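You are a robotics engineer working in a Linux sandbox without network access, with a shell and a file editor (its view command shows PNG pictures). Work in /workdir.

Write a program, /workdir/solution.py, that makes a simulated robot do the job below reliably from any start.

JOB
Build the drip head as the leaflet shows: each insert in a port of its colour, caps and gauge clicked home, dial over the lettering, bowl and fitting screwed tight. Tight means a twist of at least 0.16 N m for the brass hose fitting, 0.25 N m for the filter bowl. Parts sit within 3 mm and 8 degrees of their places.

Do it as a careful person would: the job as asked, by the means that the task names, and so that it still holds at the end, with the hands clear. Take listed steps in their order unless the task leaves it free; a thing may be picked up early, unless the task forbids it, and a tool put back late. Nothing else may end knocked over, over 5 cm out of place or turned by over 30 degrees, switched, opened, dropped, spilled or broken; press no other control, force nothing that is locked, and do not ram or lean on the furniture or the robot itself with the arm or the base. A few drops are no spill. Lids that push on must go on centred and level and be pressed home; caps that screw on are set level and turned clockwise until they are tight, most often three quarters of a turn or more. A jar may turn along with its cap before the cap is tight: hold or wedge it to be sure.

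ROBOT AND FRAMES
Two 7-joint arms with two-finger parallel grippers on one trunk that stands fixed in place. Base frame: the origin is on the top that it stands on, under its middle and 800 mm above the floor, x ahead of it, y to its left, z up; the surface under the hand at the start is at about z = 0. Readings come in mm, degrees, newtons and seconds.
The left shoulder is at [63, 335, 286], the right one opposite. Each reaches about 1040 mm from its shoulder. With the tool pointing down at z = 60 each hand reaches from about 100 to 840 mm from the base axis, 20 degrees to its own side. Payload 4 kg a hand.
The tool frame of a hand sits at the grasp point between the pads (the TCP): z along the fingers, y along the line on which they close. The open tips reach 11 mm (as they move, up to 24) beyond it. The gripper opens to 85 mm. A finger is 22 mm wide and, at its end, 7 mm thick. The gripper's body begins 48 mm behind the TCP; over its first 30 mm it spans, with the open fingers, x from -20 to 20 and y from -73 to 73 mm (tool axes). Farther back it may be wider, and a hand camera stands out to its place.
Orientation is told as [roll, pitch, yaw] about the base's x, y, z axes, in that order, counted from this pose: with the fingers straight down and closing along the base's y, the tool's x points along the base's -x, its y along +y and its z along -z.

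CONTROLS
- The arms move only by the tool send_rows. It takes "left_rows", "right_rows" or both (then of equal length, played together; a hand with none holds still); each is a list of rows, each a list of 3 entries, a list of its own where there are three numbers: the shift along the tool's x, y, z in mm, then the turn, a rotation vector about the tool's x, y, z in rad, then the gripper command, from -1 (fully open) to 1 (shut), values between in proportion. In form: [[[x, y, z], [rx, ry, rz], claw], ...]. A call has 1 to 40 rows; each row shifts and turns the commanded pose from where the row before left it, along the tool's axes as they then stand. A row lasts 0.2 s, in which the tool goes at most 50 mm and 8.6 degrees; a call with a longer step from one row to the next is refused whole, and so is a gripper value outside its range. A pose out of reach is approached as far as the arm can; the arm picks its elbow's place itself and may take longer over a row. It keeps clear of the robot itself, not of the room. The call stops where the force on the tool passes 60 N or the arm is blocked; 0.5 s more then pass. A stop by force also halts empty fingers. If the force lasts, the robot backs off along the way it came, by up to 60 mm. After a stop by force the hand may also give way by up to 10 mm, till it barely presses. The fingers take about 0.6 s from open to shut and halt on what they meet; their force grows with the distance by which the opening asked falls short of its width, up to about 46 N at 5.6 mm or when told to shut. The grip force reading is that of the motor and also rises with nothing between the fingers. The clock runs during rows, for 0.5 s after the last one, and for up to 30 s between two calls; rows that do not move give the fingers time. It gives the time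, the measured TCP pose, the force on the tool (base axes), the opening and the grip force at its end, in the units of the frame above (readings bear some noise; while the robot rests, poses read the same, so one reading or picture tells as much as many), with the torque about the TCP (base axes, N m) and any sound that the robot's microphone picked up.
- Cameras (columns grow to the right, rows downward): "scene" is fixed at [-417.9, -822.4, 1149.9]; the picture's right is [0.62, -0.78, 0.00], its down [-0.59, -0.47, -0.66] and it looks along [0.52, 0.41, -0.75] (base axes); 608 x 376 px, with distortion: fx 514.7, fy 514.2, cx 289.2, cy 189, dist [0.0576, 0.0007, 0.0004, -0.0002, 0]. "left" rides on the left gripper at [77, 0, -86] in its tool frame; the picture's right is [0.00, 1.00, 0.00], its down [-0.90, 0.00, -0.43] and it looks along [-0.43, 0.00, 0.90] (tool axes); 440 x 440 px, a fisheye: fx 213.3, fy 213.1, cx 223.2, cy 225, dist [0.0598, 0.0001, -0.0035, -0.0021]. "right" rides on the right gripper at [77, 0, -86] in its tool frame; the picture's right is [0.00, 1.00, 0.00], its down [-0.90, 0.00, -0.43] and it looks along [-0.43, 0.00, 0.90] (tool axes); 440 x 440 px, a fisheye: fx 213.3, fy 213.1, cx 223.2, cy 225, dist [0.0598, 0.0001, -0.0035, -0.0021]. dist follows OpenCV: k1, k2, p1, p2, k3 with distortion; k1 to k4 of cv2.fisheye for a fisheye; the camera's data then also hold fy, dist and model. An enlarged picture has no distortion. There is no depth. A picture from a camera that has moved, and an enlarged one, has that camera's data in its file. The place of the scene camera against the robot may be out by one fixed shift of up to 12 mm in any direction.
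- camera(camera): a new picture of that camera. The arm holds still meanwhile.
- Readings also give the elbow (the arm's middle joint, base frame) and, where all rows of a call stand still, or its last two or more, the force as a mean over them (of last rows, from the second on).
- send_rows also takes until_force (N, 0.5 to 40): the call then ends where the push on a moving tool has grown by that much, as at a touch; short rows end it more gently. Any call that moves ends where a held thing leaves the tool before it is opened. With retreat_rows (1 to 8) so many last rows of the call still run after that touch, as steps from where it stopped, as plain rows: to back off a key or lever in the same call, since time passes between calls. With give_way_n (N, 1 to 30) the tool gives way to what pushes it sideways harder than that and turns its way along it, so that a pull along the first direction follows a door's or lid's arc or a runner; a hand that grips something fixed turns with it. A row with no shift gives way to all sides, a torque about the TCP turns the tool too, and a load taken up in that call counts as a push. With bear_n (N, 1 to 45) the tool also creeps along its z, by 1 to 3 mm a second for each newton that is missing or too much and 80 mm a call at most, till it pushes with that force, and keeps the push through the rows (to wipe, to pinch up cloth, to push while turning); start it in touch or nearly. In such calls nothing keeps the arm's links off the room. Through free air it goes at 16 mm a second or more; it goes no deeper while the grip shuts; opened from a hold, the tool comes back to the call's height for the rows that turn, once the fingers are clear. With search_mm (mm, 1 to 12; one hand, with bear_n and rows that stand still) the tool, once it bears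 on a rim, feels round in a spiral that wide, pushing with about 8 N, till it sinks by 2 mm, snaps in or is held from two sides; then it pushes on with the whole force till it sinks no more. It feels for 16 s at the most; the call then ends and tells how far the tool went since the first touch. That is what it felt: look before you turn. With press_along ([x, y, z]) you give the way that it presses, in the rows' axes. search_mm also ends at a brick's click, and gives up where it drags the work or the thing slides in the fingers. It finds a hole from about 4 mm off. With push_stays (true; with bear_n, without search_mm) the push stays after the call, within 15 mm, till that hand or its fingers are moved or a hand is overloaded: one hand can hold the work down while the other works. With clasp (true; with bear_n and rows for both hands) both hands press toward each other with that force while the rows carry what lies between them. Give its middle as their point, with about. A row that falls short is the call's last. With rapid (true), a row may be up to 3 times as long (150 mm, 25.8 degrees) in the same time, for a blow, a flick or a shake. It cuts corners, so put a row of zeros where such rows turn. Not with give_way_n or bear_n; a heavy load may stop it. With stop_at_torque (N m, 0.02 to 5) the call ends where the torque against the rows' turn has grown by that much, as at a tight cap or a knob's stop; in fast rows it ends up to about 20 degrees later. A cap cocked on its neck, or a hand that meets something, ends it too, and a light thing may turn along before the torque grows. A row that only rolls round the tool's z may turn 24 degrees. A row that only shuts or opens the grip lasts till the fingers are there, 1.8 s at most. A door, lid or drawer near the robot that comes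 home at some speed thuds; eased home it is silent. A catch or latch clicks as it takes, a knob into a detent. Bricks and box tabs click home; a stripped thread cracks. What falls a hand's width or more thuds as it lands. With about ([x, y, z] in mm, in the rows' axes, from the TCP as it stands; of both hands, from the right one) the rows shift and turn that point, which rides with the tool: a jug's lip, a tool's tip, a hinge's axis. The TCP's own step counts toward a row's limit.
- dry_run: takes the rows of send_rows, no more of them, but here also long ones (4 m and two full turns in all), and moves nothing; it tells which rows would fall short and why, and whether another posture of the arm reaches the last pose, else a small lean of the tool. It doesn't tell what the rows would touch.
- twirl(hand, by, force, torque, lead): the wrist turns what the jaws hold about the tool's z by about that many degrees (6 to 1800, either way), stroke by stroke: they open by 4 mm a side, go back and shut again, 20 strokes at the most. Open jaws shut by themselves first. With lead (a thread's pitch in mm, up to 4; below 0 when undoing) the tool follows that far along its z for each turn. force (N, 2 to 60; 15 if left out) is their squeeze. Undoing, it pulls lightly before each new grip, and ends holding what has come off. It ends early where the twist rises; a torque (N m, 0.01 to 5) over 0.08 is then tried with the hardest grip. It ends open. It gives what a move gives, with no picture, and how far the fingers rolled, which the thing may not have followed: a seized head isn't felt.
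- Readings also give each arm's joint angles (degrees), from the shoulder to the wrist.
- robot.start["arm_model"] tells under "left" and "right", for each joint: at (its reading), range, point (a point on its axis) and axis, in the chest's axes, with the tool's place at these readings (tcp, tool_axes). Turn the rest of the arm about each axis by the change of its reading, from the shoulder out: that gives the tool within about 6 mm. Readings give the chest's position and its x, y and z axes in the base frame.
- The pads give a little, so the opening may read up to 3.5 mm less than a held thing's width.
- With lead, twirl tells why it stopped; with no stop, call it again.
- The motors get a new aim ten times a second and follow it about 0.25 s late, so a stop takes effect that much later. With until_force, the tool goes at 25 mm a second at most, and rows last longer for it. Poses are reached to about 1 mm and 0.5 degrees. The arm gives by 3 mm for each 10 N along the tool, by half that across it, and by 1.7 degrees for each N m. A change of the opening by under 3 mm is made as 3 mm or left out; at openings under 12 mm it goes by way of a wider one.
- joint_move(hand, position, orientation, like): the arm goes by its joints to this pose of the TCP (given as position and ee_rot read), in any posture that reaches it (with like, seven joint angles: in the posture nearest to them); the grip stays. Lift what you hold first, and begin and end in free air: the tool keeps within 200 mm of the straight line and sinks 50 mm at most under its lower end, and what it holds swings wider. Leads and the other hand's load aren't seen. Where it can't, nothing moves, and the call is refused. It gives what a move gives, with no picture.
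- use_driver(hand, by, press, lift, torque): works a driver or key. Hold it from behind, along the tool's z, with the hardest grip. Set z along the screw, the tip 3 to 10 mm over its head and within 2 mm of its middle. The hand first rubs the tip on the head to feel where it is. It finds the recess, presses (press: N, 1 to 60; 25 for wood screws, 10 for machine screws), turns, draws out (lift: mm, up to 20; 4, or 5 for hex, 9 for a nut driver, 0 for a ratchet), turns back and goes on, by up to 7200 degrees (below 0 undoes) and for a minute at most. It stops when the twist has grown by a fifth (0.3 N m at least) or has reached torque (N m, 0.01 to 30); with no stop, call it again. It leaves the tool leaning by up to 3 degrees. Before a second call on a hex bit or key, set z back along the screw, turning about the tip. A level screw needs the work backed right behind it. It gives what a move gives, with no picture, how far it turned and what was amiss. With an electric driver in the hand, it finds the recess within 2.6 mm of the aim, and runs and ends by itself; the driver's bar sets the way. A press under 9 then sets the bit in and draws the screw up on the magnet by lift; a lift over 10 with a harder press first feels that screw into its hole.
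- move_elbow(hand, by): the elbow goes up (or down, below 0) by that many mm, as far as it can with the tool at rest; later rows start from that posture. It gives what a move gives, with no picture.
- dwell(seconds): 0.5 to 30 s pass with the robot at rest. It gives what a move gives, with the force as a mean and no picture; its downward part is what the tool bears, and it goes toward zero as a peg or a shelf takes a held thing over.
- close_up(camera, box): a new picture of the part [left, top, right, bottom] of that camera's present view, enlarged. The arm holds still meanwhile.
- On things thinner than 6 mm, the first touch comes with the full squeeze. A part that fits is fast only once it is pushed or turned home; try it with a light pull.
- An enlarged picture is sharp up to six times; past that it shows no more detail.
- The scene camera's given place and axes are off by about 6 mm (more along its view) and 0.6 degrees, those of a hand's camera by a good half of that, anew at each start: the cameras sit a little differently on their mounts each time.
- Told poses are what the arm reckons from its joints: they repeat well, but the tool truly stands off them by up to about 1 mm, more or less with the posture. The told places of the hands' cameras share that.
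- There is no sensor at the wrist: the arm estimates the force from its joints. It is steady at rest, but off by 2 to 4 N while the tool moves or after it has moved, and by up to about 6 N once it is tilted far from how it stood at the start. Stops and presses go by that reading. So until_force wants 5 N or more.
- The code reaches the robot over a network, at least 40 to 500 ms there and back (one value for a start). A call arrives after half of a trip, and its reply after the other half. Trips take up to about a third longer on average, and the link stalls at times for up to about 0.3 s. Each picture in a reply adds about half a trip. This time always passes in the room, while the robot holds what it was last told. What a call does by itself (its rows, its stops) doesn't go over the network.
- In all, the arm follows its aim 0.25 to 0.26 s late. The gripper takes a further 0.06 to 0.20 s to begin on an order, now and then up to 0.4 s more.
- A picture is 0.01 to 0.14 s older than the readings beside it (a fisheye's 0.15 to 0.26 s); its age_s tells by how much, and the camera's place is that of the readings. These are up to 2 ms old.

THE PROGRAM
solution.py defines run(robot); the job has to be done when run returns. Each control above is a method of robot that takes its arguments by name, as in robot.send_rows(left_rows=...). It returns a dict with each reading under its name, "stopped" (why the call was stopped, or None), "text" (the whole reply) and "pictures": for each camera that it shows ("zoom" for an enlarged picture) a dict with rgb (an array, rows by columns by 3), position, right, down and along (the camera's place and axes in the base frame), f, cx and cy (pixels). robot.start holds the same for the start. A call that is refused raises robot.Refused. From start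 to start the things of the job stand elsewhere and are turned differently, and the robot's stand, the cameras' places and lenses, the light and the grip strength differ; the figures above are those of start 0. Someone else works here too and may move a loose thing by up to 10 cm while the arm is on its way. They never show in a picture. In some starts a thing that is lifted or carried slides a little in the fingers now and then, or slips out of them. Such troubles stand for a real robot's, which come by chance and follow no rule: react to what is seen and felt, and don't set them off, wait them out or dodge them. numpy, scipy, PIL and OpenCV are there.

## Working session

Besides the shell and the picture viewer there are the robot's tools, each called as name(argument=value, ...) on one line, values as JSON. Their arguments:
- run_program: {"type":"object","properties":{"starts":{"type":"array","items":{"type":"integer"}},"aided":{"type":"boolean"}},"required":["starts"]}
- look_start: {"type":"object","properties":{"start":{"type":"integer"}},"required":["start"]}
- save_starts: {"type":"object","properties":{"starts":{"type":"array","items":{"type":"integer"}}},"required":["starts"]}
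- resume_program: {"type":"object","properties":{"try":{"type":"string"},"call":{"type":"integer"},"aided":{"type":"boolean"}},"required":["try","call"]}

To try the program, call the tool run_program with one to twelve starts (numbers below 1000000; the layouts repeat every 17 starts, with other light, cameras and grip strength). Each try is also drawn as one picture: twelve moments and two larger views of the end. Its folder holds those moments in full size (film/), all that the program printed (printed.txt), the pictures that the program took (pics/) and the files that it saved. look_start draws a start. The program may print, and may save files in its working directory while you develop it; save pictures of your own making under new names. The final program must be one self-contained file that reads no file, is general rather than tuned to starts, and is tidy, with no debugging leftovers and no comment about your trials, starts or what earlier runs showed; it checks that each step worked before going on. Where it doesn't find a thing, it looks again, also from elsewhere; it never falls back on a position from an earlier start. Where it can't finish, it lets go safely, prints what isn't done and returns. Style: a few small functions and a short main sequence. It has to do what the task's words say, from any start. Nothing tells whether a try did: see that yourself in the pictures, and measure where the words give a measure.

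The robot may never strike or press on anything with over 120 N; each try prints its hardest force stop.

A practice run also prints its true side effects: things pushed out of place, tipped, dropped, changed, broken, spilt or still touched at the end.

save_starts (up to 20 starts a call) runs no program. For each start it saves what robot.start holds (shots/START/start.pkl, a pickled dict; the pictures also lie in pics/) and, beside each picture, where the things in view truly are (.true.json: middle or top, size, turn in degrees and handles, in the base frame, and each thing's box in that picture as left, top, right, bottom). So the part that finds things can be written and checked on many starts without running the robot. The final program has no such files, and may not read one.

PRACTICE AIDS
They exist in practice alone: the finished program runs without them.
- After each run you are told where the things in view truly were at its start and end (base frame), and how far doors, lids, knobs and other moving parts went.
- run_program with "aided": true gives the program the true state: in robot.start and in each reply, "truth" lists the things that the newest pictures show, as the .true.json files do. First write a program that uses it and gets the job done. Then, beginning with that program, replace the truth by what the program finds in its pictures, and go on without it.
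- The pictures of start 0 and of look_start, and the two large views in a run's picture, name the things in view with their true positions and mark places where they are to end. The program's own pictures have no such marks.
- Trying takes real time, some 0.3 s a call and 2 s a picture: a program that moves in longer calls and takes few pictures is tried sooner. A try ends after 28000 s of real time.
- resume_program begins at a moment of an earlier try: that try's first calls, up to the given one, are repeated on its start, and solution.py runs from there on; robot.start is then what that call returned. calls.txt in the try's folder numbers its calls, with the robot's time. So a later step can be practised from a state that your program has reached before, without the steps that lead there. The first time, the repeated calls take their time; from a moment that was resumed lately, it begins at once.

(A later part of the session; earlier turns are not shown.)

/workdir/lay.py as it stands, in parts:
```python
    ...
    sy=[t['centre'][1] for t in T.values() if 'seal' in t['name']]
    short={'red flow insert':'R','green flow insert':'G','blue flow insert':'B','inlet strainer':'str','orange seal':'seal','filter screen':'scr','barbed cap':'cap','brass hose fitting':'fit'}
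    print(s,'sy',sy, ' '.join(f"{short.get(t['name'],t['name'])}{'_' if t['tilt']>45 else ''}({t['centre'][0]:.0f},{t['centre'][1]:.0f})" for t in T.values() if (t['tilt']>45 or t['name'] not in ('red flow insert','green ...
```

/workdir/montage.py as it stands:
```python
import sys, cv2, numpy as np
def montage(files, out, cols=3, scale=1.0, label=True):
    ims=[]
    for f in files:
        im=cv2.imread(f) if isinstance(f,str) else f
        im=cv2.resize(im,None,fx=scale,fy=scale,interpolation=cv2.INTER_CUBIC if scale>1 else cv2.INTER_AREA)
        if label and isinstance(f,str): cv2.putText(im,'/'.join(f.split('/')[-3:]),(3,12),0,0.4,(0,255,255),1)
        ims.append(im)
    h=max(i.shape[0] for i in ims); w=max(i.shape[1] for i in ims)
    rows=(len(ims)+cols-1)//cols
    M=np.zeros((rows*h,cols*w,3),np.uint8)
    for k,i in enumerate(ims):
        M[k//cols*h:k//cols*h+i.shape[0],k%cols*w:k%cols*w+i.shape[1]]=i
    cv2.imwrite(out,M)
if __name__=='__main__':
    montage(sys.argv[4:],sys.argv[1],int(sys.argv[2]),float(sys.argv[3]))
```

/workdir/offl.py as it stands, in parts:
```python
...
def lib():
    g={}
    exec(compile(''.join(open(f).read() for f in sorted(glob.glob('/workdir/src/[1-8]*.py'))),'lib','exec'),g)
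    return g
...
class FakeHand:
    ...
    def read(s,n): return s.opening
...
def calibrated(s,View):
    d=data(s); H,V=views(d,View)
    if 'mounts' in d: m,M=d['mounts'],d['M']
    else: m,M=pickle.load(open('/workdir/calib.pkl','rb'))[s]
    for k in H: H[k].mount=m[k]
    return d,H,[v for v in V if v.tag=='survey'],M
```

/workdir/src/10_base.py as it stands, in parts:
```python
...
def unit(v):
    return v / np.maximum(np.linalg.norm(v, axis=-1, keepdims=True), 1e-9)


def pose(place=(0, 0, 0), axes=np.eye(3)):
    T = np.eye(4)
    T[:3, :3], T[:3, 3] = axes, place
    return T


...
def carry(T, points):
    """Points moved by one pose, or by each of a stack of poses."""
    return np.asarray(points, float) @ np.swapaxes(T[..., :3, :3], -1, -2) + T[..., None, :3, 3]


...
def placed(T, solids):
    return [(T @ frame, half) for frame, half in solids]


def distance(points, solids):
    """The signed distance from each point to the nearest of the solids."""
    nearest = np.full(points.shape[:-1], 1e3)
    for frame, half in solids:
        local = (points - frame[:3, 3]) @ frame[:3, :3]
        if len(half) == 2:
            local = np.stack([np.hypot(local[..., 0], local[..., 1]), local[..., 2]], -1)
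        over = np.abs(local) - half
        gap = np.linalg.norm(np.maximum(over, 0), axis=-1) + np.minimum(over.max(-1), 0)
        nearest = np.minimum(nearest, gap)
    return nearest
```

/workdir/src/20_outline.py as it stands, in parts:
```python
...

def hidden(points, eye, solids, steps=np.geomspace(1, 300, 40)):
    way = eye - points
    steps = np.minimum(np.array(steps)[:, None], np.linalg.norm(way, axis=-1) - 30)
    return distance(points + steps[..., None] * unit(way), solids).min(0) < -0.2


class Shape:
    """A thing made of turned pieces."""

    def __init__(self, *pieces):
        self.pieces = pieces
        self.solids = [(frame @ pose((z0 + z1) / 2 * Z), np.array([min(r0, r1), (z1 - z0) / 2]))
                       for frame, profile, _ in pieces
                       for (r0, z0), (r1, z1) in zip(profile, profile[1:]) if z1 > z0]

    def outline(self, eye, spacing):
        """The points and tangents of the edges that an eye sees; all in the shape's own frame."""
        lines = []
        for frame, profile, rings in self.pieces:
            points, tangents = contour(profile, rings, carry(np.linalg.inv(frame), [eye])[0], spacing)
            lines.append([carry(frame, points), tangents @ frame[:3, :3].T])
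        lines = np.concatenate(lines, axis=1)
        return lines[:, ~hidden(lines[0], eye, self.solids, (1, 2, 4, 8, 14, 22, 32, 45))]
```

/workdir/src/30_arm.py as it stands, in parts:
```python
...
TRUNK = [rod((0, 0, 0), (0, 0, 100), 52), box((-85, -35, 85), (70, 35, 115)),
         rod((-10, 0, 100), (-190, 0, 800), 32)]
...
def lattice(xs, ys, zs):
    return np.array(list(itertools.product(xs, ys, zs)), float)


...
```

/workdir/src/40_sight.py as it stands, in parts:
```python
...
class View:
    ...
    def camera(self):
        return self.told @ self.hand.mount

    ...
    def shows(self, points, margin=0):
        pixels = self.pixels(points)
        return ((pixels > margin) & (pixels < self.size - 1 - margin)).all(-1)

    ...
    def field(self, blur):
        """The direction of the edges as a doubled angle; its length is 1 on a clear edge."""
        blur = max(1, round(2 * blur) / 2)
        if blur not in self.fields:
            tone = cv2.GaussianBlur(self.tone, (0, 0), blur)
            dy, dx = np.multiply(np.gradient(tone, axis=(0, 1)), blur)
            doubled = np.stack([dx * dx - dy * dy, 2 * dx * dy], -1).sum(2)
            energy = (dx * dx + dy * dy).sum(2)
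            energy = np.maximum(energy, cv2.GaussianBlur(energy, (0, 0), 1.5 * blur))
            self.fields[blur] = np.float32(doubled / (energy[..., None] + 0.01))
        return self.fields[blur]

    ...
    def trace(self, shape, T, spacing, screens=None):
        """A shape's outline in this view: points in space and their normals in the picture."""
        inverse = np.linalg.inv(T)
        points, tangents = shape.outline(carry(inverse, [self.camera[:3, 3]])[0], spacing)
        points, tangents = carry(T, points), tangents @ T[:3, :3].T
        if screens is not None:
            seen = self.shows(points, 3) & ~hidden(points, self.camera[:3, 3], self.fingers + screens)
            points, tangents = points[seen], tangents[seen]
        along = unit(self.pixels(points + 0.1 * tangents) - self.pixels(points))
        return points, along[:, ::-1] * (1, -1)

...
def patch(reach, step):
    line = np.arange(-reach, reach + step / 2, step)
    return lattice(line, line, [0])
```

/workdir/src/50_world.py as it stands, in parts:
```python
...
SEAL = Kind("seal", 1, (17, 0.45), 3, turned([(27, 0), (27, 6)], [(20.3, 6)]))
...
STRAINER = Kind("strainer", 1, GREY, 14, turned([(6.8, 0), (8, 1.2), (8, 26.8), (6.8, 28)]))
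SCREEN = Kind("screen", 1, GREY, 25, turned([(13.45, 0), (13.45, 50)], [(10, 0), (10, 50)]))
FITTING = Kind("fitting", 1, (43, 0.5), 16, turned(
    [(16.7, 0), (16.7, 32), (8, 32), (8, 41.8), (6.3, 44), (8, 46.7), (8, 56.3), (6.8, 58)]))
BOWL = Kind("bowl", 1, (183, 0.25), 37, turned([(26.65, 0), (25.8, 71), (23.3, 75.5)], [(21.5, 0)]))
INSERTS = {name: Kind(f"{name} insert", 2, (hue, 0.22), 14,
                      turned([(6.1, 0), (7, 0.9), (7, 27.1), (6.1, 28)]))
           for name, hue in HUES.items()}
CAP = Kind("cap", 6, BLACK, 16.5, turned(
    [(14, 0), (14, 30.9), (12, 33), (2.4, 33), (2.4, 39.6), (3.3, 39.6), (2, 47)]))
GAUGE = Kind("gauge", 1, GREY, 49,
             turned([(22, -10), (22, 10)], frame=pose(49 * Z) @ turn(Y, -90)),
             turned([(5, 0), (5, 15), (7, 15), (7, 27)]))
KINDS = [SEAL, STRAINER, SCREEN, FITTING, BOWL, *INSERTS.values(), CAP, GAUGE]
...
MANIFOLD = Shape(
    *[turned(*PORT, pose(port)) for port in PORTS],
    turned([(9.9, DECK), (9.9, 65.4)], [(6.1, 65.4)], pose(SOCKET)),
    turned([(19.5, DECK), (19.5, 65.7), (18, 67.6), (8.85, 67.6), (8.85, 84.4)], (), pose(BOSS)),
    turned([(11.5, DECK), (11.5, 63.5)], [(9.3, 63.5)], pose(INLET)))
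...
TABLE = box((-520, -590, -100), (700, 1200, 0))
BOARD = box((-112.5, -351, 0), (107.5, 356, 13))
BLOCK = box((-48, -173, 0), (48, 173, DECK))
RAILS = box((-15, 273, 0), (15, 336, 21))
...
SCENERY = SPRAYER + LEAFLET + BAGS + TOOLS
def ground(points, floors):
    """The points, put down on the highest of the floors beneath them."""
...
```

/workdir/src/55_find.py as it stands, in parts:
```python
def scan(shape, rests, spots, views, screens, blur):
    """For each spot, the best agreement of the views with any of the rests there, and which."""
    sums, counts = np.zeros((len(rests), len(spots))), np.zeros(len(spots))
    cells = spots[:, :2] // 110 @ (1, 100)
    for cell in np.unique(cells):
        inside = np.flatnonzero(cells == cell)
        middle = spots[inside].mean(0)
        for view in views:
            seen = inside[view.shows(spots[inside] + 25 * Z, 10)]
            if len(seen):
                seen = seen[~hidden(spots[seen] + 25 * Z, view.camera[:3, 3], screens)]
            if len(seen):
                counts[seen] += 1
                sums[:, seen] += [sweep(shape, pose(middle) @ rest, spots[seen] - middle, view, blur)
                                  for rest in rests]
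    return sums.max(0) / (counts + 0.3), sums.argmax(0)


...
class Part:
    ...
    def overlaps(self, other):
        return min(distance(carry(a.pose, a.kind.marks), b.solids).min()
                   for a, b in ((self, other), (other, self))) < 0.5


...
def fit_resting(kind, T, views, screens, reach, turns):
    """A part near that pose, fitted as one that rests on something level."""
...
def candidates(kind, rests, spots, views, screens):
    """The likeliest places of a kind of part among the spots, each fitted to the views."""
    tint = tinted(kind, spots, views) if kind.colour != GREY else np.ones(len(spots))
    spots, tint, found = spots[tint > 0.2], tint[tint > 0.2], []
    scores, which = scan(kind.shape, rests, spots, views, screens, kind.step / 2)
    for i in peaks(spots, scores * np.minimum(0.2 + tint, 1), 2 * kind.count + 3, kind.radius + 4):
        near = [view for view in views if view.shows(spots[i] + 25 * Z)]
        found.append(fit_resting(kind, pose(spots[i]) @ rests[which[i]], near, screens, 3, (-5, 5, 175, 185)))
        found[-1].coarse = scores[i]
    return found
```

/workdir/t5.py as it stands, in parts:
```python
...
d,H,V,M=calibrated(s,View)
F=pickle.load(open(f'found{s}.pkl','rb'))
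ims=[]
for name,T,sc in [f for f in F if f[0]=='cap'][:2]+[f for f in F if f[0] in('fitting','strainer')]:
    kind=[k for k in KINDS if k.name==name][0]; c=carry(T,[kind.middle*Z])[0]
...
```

View /workdir/v/a.png

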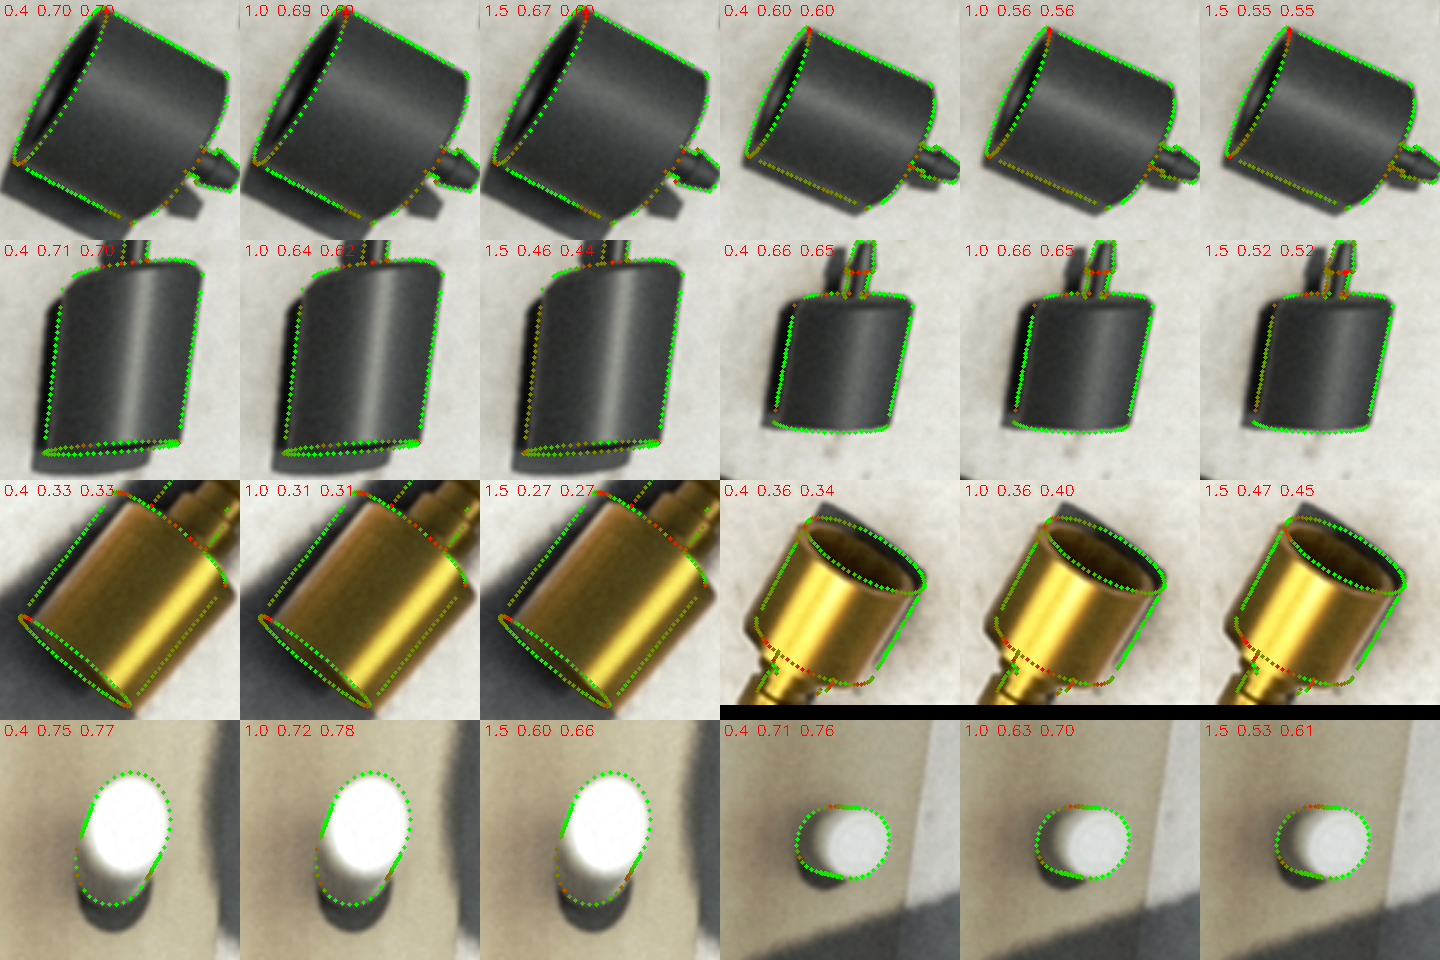

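```bash
cd /workdir && python3 - <<'E'
s=open('/workdir/src/10_base.py').read()
a=s.index('def distance')
s=s[:a]+'''def distance(points, solids):
    """The signed distance from each point to the nearest of the solids."""
    flat = points.reshape(-1, 3).T
    nearest = np.full(flat.shape[1], 1e3)
    for frame, half in solids:
        local = frame[:3, :3].T @ flat - (frame[:3, 3] @ frame[:3, :3])[:, None]
        if len(half) == 2:
            local = np.array([np.sqrt(local[0] ** 2 + local[1] ** 2), local[2]])
        over = np.abs(local) - half[:, None]
        gaps = np.sqrt((np.maximum(over, 0) ** 2).sum(0)) + np.minimum(over.max(0), 0)
        nearest = np.minimum(nearest, gaps)
    return nearest.reshape(points.shape[:-1])


def nearby(solids, points, margin):
    return [solid for solid in solids if distance(points, [solid]).min() < margin]
'''
open('/workdir/src/10_base.py','w').write(s)
s=open('/workdir/src/20_outline.py').read()
a=s.index('def hidden'); b=s.index('class Shape')
s=s[:a]+'''def hidden(points, eye, solids, steps=np.geomspace(1, 300, 40)):
    """For each point, whether one of the solids lies between it and the eye."""
    way = eye - points
    steps = np.minimum(np.array(steps)[:, None], np.linalg.norm(way, axis=-1) - 30)
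    rays = points + steps[..., None] * unit(way)
    if len(solids) > 8 and len(points):
        solids = nearby(solids, rays.mean(1), np.linalg.norm(points - points.mean(0), axis=1).max())
    return distance(rays, solids).min(0) < -0.2


'''+s[b:]
open('/workdir/src/20_outline.py','w').write(s)
s=open('/workdir/src/40_sight.py').read()
s=s.replace("np.maximum(energy, cv2.GaussianBlur(","np.maximum(energy, 0.35 * cv2.GaussianBlur(")
s=s.replace('''            seen = self.shows(points, 3) & ~hidden(points, self.camera[:3, 3], self.fingers + screens)
''','''            seen = self.shows(points, 3) & ~hidden(points, self.camera[:3, 3], self.fingers + screens)
''')
open('/workdir/src/40_sight.py','w').write(s)
s=open('/workdir/src/55_find.py').read()
s=s.replace('''            if len(seen):
                seen = seen[~hidden(spots[seen] + 25 * Z, view.camera[:3, 3], screens)]
''','''            seen = seen[~hidden(spots[seen] + 25 * Z, view.camera[:3, 3], screens, range(0, 300, 20))]
''')
s=s.replace('''        found.append(fit_resting(kind, pose(spots[i]) @ rests[which[i]], near, screens, 3, (-5, 5, 175, 185)))
''','''        about = nearby(screens, np.concatenate([np.linspace(spots[i], v.camera[:3, 3], 12) for v in near]), 70)
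        turns = (-10, 0, 10) if len(rests) < 20 else (-10, 0, 10, 170, 180, 190)
        found.append(fit_resting(kind, pose(spots[i]) @ rests[which[i]], near, about, 5, turns))
''')
open('/workdir/src/55_find.py','w').write(s)
E
cat > t4.py <<'E'
from offl import *
import time
globals().update(lib())
np.set_printoptions(suppress=True,linewidth=200)
NAMES={'red flow insert':'red insert','green flow insert':'green insert','blue flow insert':'blue insert','inlet strainer':'strainer','orange seal':'seal','filter screen':'screen','barbed cap':'cap','brass hose fitting':'fitting'}
for s in map(int,sys.argv[1:]):
    d,H,V,M=calibrated(s,View); t0=time.time()
    screens=placed(M,SCENERY+[BLOCK]+MANIFOLD.solids)+TRUNK
    found=[]; spare=[]; line=f'start {s}:'
    for group in [[SEAL,BOWL,FITTING,*INSERTS.values()],[CAP,GAUGE,SCREEN],[STRAINER]]:
        sol=[x for p in found for x in p.solids]; F=[]
        for kind in group:
            spots=ground(carry(M,lattice(np.arange(-240,220,kind.step),np.arange(-500,500,kind.step),[0])),placed(M,[TABLE,BOARD,RAILS]))
            spots=spots[distance(spots+8*Z,screens+sol)>4]
            for k,rests in enumerate(kind.rests()):
                C=candidates(kind,rests,carry(M,patch(4,2)+(64.5,226,13)) if kind is GAUGE and k==0 else spots,V,screens+sol)
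                for p in C: p.score*=0.75 if k and kind in (SCREEN,STRAINER) else 1
                F+=C
        for p in sorted(F,key=lambda p:-p.score):
            if any(p.overlaps(q) for q in found): continue
            (found if sum(q.kind is p.kind for q in found)<p.kind.count else spare).append(p)
    for kind in KINDS:
        tru=[np.array(x['centre']) for x in d['truth'] if NAMES[x['name']]==kind.name]
        out=[]
        for n,p in enumerate([p for p in found+spare if p.kind is kind][:kind.count+1]):
            c=carry(p.pose,[kind.height/2*Z])[0]
            e=min([np.linalg.norm(c-x) for x in tru],default=-1)
            if n==kind.count: out.append('|')
            out.append(f"{p.score*100:.0f}{'' if p.stands else '_'}"+(f"[{e:.1f}]" if 0<=e<6 else f"({c[0]:.0f},{c[1]:.0f})" if n<kind.count else ''))
        line+=f' {kind.name[:3].upper()} '+' '.join(out)
    print(line,f'{time.time()-t0:.0f}s',flush=True)
    pickle.dump([(p.kind.name,p.pose,p.score) for p in found],open(f'found{s}.pkl','wb'))
E
export OMP_NUM_THREADS=1; (python3 t4.py 9 8 3 > o0.txt &  python3 t4.py 10 5 1 > o1.txt; wait; cat o0.txt o1.txt)
```

```text
start 9: SEA 90[0.1] | 5 STR 72[0.6] | 40_ SCR 88[0.2] | 25 FIT 65_[0.5] | 19_ BOW 66_(286,427) RED 78[1.4] 75_[1.3] GRE 74[0.5] 69[0.9] | 10_ BLU 80[1.4] 76[1.7] CAP 73_[0.8] 71_[0.8] 68_[1.9] 64_[2.2] 64_[0.3] 57_[1.1] | 30 GAU 66_(220,277) | 18 32s
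start 8: SEA 91[0.3] | 7 STR 50(263,-71) | 50 SCR 52(246,85) | 43 FIT 65_[0.9] | 23_ BOW 71(374,49) RED 78[0.4] 71[0.2] | 20 GRE 73[1.2] 72[0.3] | 14_ BLU 85[0.4] 63[0.5] CAP 69_[1.0] 67_[1.3] 65_[0.7] 58_(146,-645) 56_[1.8] 50_(327,73) | 49_ GAU 69_(271,-42) | 18_ 23s
start 3: SEA 85[5.3] | 4 STR 47(432,-512) | 40_ SCR 68[4.5] | 35 FIT 66_[5.3] | 20 BOW 62(374,156) RED 78[0.5] 71[0.5] | 33 GRE 65[0.5] 53[2.5] | 18_ BLU 81[0.4] 79[0.6] CAP 72_[0.3] 71_[1.0] 63[0.6] 57_(296,-416) 55_[0.5] 51_[1.5] | 33_ GAU 53_(197,43) | 28_ 24s
start 10: SEA 93[0.3] | 4 STR 69[0.4] | 46_ SCR 90[0.8] | 33_ FIT 63_[0.9] | 15 BOW 66_(111,-179) RED 79[0.3] 73[0.8] | 21 GRE 81[0.5] 66[0.9] | 16_ BLU 89_[1.0] 80[0.6] | 17 CAP 69_[0.8] 69_[1.0] 68[0.6] 63_[0.9] 60_[1.5] 51_[0.9] | 32_ GAU 70(363,-133) 31s
start 5: SEA 90[0.9] | 9 STR 76[2.4] | 51 SCR 38(266,-740) | 35 FIT 68_[0.6] | 28 BOW 72(373,50) RED 77[0.2] 76[0.3] | 25 GRE 76[0.9] 72[0.5] | 41_ BLU 82[1.2] 75[0.7] | 29_ CAP 71_[0.9] 64_[0.3] 63_[0.5] 62_[0.5] 59[2.8] 52_(348,-636) | 41_ GAU 54_(277,105) | 28_ 23s
start 1: SEA 87[2.6] | 11 STR 48(211,247) | 44 SCR 78[2.0] | 36 FIT 64_[3.1] | 25 BOW 65(375,248) RED 79[0.6] 77[1.6] | 4 GRE 79[1.9] 79[0.9] | 5_ BLU 84[2.0] 81[2.0] CAP 64_[1.0] 60_[1.0] 56_[2.4] 54_[1.1] 52_[2.7] 49_[1.8] | 27_ GAU 75_(313,347) | 15 25s
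```

```bash
cd /workdir && ls && cat build.sh && wc -l src/* && cat src/10_base.py src/20_outline.py
```

```text
__pycache__
build.sh
calib.pkl
exp
found0.pkl
found1.pkl
found10.pkl
found2.pkl
found3.pkl
found4.pkl
found5.pkl
found6.pkl
found7.pkl
found8.pkl
found9.pkl
g0.py
g1.pkl
g1.py
g2.pkl
g2.py
g3.pkl
g3.py
g4.pkl
g4.py
g5.py
g6.py
geo_files.json
geofit.py
lay.py
lib0.py
montage.py
o0.txt
o1.txt
offl.py
p.out
pics
runs
shots
solution.py
src
start0
t1.py
t2.py
t3.py
t4.py
t5.py
tools.py
v
#!/bin/bash
# usage: build.sh main.py  (concatenates the numbered sources and the given main)
cd /workdir; cat src/[1-8]*.py "$@" > solution.py; python3 -m py_compile solution.py
   90 src/10_base.py
   64 src/20_outline.py
  206 src/30_arm.py
  157 src/40_sight.py
   88 src/50_world.py
  150 src/55_find.py
   70 src/60_bench.py
  825 total
"""Builds the drip head of the leaflet with two arms and their hand cameras.

Lengths are in mm and angles in degrees. A pose is a 4x4 matrix in the base frame. A part's
own frame has its origin in the middle of its foot and z along its axis.
"""
import itertools

import cv2
import numpy as np
from scipy import ndimage, optimize
from scipy.spatial.transform import Rotation

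X, Y, Z = np.eye(3)


class Trouble(Exception):
    """A step did not work out."""


# ---------------------------------------------------------------- geometry

def unit(v):
    return v / np.maximum(np.linalg.norm(v, axis=-1, keepdims=True), 1e-9)


def pose(place=(0, 0, 0), axes=np.eye(3)):
    T = np.eye(4)
    T[:3, :3], T[:3, 3] = axes, place
    return T


def turn(axis, degrees=1.0):
    return pose(axes=Rotation.from_rotvec(np.multiply(axis, degrees), degrees=True).as_matrix())


def rotvec(T):
    return Rotation.from_matrix(T[:3, :3]).as_rotvec(degrees=True)


def raised(T, height):
    return pose(height * Z) @ T


def carry(T, points):
    """Points moved by one pose, or by each of a stack of poses."""
    return np.asarray(points, float) @ np.swapaxes(T[..., :3, :3], -1, -2) + T[..., None, :3, 3]


def angle(a, b):
    return np.degrees(np.arccos(np.clip(np.sum(unit(a) * unit(b), axis=-1), -1, 1)))


def swing(a, b):
    """The shortest turn that takes direction a to direction b."""
    return turn(unit(np.cross(a, b)), angle(a, b))


def rod(start, end, radius):
    """A solid cylinder: its pose, half length and radius."""
    start, end = np.array(start, float), np.array(end, float)
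    way = end - start
    return (pose((start + end) / 2) @ swing(Z, way if way[2] >= 0 else -way),
            np.array([radius, np.linalg.norm(way) / 2]))


def box(low, high):
    """A solid box: its pose and half sizes."""
    return pose(np.add(low, high) / 2), np.subtract(high, low) / 2


def placed(T, solids):
    return [(T @ frame, half) for frame, half in solids]


def distance(points, solids):
    """The signed distance from each point to the nearest of the solids."""
    flat = points.reshape(-1, 3).T
    nearest = np.full(flat.shape[1], 1e3)
    for frame, half in solids:
        local = frame[:3, :3].T @ flat - (frame[:3, 3] @ frame[:3, :3])[:, None]
        if len(half) == 2:
            local = np.array([np.sqrt(local[0] ** 2 + local[1] ** 2), local[2]])
        over = np.abs(local) - half[:, None]
        gaps = np.sqrt((np.maximum(over, 0) ** 2).sum(0)) + np.minimum(over.max(0), 0)
        nearest = np.minimum(nearest, gaps)
    return nearest.reshape(points.shape[:-1])


def nearby(solids, points, margin):
    return [solid for solid in solids if distance(points, [solid]).min() < margin]


# ---------------------------------------------------------------- shapes and their outlines

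def turned(profile, rings=(), frame=np.eye(4)):
    """A turned piece: its pose, its profile of (radius, z) from the foot up, and further rings."""
    return frame, profile, rings


def circle(radius, z, spacing):
    a = np.linspace(0, 2 * np.pi, max(int(2 * np.pi * radius / spacing), 4), endpoint=False)
    out = np.stack([np.cos(a), np.sin(a), 0 * a], -1)
    return np.array([radius * out + z * Z, np.cross(Z, out)])


def contour(profile, rings, eye, spacing):
    """Points and tangents on a turned piece's silhouette, sharp creases and further rings."""
    closed = np.array([(0, profile[0][1]), *profile, (0, profile[-1][1])])
    faces = unit(np.diff(closed, axis=0))[:, ::-1] * (1, -1)
    lines = [circle(r, z, spacing) for r, z in rings]
    for (r, z), below, above in zip(profile, faces, faces[1:]):
        ring = circle(r, z, spacing)
        sight = np.stack([ring[0, :, :2] @ eye[:2] / r - r, eye[2] - ring[0, :, 2]], -1)
        fronts = (sight @ below > 0).astype(int) + (sight @ above > 0)
        lines.append(ring[:, (fronts == 1) | (fronts == 2) & (r > 9 and below @ above < 0.5)])
    for (r0, z0), (r1, z1) in zip(profile, profile[1:]):
        if z1 - z0 > 4:
            lean = (r0 + (r1 - r0) / (z1 - z0) * (eye[2] - z0)) / max(np.hypot(*eye[:2]), 1e-6)
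            t = np.linspace(0.1, 0.9, int((z1 - z0) / spacing) + 2)[:, None]
            for side in (-1, 1) if abs(lean) < 1 else ():
                a = np.arctan2(eye[1], eye[0]) + side * np.arccos(lean)
                out = np.array([np.cos(a), np.sin(a), 0])
                start, end = r0 * out + z0 * Z, r1 * out + z1 * Z
                lines.append([start + t * (end - start), unit(end - start) + 0 * t])
    return np.concatenate(lines, axis=1)


def hidden(points, eye, solids, steps=np.geomspace(1, 300, 40)):
    """For each point, whether one of the solids lies between it and the eye."""
    way = eye - points
    steps = np.minimum(np.array(steps)[:, None], np.linalg.norm(way, axis=-1) - 30)
    rays = points + steps[..., None] * unit(way)
    if len(solids) > 8 and len(points):
        solids = nearby(solids, rays.mean(1), np.linalg.norm(points - points.mean(0), axis=1).max())
    return distance(rays, solids).min(0) < -0.2


class Shape:
    """A thing made of turned pieces."""

    def __init__(self, *pieces):
        self.pieces = pieces
        self.solids = [(frame @ pose((z0 + z1) / 2 * Z), np.array([min(r0, r1), (z1 - z0) / 2]))
                       for frame, profile, _ in pieces
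                       for (r0, z0), (r1, z1) in zip(profile, profile[1:]) if z1 > z0]

    def outline(self, eye, spacing):
        """The points and tangents of the edges that an eye sees; all in the shape's own frame."""
        lines = []
        for frame, profile, rings in self.pieces:
            points, tangents = contour(profile, rings, carry(np.linalg.inv(frame), [eye])[0], spacing)
            lines.append([carry(frame, points), tangents @ frame[:3, :3].T])
        lines = np.concatenate(lines, axis=1)
        return lines[:, ~hidden(lines[0], eye, self.solids, (1, 2, 4, 8, 14, 22, 32, 45))]
```

```bash
cd /workdir && cat src/30_arm.py
```

```text
# ---------------------------------------------------------------- the robot

DOWN = turn(Y, 180)
SHOULDERS = {"left": np.array([60., 330., 286.]), "right": np.array([60., -330., 286.])}
UPPER_ARM, FOREARM, WRIST_TO_TCP = 421, 314, 310
FULL_OPENING, PAD_HALF_WIDTH = 85.0, 11.0
TRUNK = [rod((0, 0, 0), (0, 0, 100), 52), box((-85, -35, 85), (70, 35, 115)),
         rod((-10, 0, 100), (-190, 0, 800), 32)]
TRUNK += [rod(s * (1, 1, 0), s + (0, 0, 50), 49) for s in SHOULDERS.values()]
TRUNK += [rod(s - (0, 0, 60), s + (0, 0, 50), 66) for s in SHOULDERS.values()]


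def tip_reach(opening):
    """How far the finger tips stand out beyond the TCP."""
    return np.sqrt(57.15 ** 2 - (opening / 2 - 5.5) ** 2) - 33.15


def lattice(xs, ys, zs):
    return np.array(list(itertools.product(xs, ys, zs)), float)


def finger_points(opening):
    """Points on the two fingers, in the tool's frame."""
    inner, tip = opening / 2, tip_reach(opening)
    one = np.vstack([lattice((-11, 0, 11), (inner, inner + 7), tip - np.array([0, 9, 18, 28, 37])),
                     lattice((-8, 8), [inner + 13], tip - np.array([7, 17, 27, 37]))])
    return np.vstack([one, one * (1, -1, 1)])


def finger_solids(opening):
    """The fingers and their links as boxes that hide what is behind them."""
    inner, tip = opening / 2, tip_reach(opening)
    one = [box((-11.5, inner - 0.3, tip - 38), (11.5, inner + 8, tip + 0.5)),
           box((-9, inner, tip - 38), (9, inner + 14, tip - 5)),
           box((-18, inner - 2, tip - 100), (18, inner + 33, tip - 37))]
    return one + placed(turn(Z, 180), one)


def body_points(opening):
    """Points on the rest of the hand, its camera and the wrist, in the tool's frame."""
    inner, tip = opening / 2, tip_reach(opening)
    knuckle, hinge = np.array([inner + 32, tip - 45]), np.array([62 + inner / 4, tip - 95])
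    link = [(x, side * y, z) for y, z in np.linspace(knuckle, hinge, 5)
            for x in (-17, 0, 17) for side in (-1, 1)]
    ring = np.radians(np.arange(0, 360, 30))
    wrist = [(r * np.cos(a), r * np.sin(a), -z) for a in ring
             for r, z in ((38, 100), (38, 130), (39, 165), (39, 200), (42, 240), (55, 280), (58, 325))]
    return np.vstack([link, wrist,
                      lattice((-14, 14), (-inner - 16, -inner, inner, inner + 16), [tip - 42]),
                      lattice((-20, 20), (-28, -10, 10, 28), (-48, -65, -82)),
                      lattice([63], (-13, 0, 13), [-93]), lattice([85], (-13, 0, 13), [-83]),
                      lattice([98], (-13, 0, 13), [-106]),
                      lattice((-54, -32), (-16, 0, 16), (-83, -119)),
                      lattice((50, 77), (-45, -22, 0, 22, 45), (-130, -168))])


def strain(side, tools):
    """For each tool pose, how near the arm comes to its limits: 0 at ease, 1 at a limit."""
    shoulder, along = SHOULDERS[side], tools[..., :3, 2]
    wrist = tools[..., :3, 3] - WRIST_TO_TCP * along
    span = np.linalg.norm(wrist - shoulder, axis=-1, keepdims=True)
    out = (wrist - shoulder) / span
    middle = (span ** 2 + UPPER_ARM ** 2 - FOREARM ** 2) / (2 * span)
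    rise = np.sqrt(np.maximum(UPPER_ARM ** 2 - middle ** 2, 0))
    elbow = shoulder + middle * out + rise * unit(Z - out * out[..., 2:])
    behind = (shoulder[0] - wrist[..., 0]) / 60 - 0.5
    roll = angle(tools[..., :3, 1], np.cross(out, Z))
    return np.max([(300 - span[..., 0]) / 50, (span[..., 0] - 660) / 66, behind, (roll - 145) / 30,
                   (angle(wrist - elbow, along) - 85) / 27, 0 * behind], axis=0)


def tilt_and_yaw(tool):
    tilt = swing(-Z, tool[:3, 2])
    return rotvec(tilt), rotvec(tilt.T @ pose(axes=tool[:3, :3]) @ DOWN)[2]


def tool_pose(place, yaw=0.0, tilt=(0, 0, 0)):
    return pose(place) @ turn(tilt) @ turn(Z, yaw) @ DOWN


def camera_pose(picture):
    u, _, v = np.linalg.svd(np.column_stack([picture[axis] for axis in ("right", "down", "along")]))
    return pose(picture["position"], u @ v)


class Hand:
    """One arm: its commanded pose, its last readings and its camera's correction."""

    def __init__(self, robot, side):
        self.robot, self.side = robot, side
        self.asked = FULL_OPENING
        self.mount = np.eye(4)
        self.load = np.zeros((0, 3))
        self.aim = np.eye(4)
        self.note(robot.start)
        self.lens = robot.start["pictures"][side]
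        self.eye = np.linalg.inv(self.pose) @ camera_pose(self.lens)

    def note(self, reply, touching=False):
        """Takes in a reply; the aim follows the arm where the two have parted."""
        self.reply = reply
        angles = Rotation.from_euler("xyz", self.read("ee_rot"), degrees=True)
        self.pose = pose(self.read("position"), angles.as_matrix()) @ DOWN
        off = np.linalg.inv(self.aim) @ self.pose
        parted = np.linalg.norm(off[:3, 3]) > 2.0 or np.linalg.norm(rotvec(off)) > 1.2
        if reply["stopped"] or (parted and not touching):
            self.aim = self.pose
        return reply

    def read(self, name):
        return np.array(self.reply[f"{self.side}_{name}"], float)

    def rows(self, path, step, step_turn=8.0):
        rows, now = [], self.aim
        for goal in path:
            leg = np.linalg.inv(now) @ goal
            spin = rotvec(leg)
            count = int(max(np.linalg.norm(leg[:3, 3]) / step, np.linalg.norm(spin) / step_turn)) + 1
            for k in range(count):
                shift = turn(spin, k / count)[:3, :3].T @ leg[:3, 3] / count
                rows.append([shift.tolist(), np.radians(spin / count).tolist(),
                             1 - 2 * self.asked / FULL_OPENING])
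            now = goal
        return rows

    def send(self, path, step=40.0, touching=False, **options):
        """Moves through the poses; tells why the move stopped early, if it did."""
        rows, self.aim = self.rows(path, step), path[-1]
        for first in range(0, len(rows), 40):
            reply = self.robot.send_rows(**{f"{self.side}_rows": rows[first:first + 40]}, **options)
            if reply["stopped"]:
                break
        return self.note(reply, touching)["stopped"]

    def move(self, *path, step=40.0):
        """Moves through free air."""
        stopped = self.send(path + path[-1:], step)
        if stopped:
            raise Trouble(f"the {self.side} arm was stopped: {stopped}")

    def grip(self, opening):
        self.asked = float(np.clip(opening, 0, FULL_OPENING))
        self.send([self.aim], touching=True)
        return self.read("opening")

    def reaches(self, path):
        rows = self.rows(path, 4000, 170)
        return "fall short" not in self.robot.dry_run(**{f"{self.side}_rows": rows})["text"]

    def look(self, points):
        """An enlarged picture that takes in the points."""
        local = carry(np.linalg.inv(self.pose @ self.eye @ self.mount), points)
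        bent = np.radians(angle(local, Z))[:, None]
        bent *= 1 + self.lens["dist"][0] * bent ** 2
        pixels = self.lens["f"] * bent * unit(local[:, :2]) + (self.lens["cx"], self.lens["cy"])
        size = len(self.lens["rgb"])
        half = np.clip(np.ptp(pixels, axis=0).max() / 2, size / 12, size / 3)
        middle = np.clip((pixels.min(0) + pixels.max(0)) / 2, half, size - half)
        corners = np.concatenate([middle - half, middle + half]).round().astype(int)
        reply = self.robot.close_up(camera=self.side, box=corners.tolist())
        return View(reply["pictures"]["zoom"], self)

    def solids(self):
        """The arm as an obstacle to the other one."""
        tip, elbow = self.pose[:3, 3], self.read("elbow")
        wrist = tip - WRIST_TO_TCP * self.pose[:3, 2]
        return [rod(SHOULDERS[self.side], elbow, 55), rod(elbow, wrist, 55), rod(wrist, tip, 90)]

    def crossings(self, goal, height):
        """Ways to the goal at a height, round the shoulder; the least wound one first."""
        shoulder = SHOULDERS[self.side]
        ends = np.array([self.aim[:3, 3], goal[:3, 3]]) - shoulder
        radius, bearing = np.hypot(*ends.T[:2]), np.degrees(np.arctan2(ends[:, 1], ends[:, 0]))
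        (tilt0, yaw0), (tilt1, yaw1) = tilt_and_yaw(self.aim), tilt_and_yaw(goal)
        sense = 1 if self.side == "left" else -1
        wound = sense * self.read("joint angles")[[4, 6]].sum() + bearing[1] - bearing[0]
        spin = (yaw1 - yaw0 + 180) % 360 - 180
        for spin in sorted((spin, spin - 360, spin + 360), key=lambda s: abs(wound - s))[:2]:
            path = []
            for t in np.linspace(0, 1, 9):
                place = (1 - t) * ends[0] + t * ends[1]
                place[:2] *= max(1, min(*radius, 260) / np.hypot(*place[:2]))
                place += shoulder
                place[2] = max(place[2], height)
                path.append(tool_pose(place, yaw0 + t * spin, (1 - t) * tilt0 + t * tilt1))
            yield path + [goal]

    def clear_of(self, path, solids):
        stops = [self.aim] + path
        tools = np.array([pose((1 - t) * a[:3, 3] + t * b[:3, 3], b[:3, :3])
                          for a, b in zip(stops, path) for t in (0.25, 0.5, 0.75, 1)])
        points = np.vstack([finger_points(self.asked)[::4], body_points(self.asked), self.load])
        gaps = distance(carry(tools, points), solids).min(-1)
        return gaps[:4].min() > 0 and gaps[-4:].min() > 0 and gaps[4:-4].min() > 12

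    def travel(self, goal, solids, then=()):
        """Goes over the obstacles to a pose from which the poses `then` can be reached."""
        lowest = min(self.aim[2, 3], goal[2, 3])
        for height in sorted({max(lowest, h) for h in (0, 150, 200, 260, 340)}):
            for path in self.crossings(goal, height):
                if self.clear_of(path, solids) and self.reaches(path + list(then)):
                    self.move(*path)
                    return True
        return False
```

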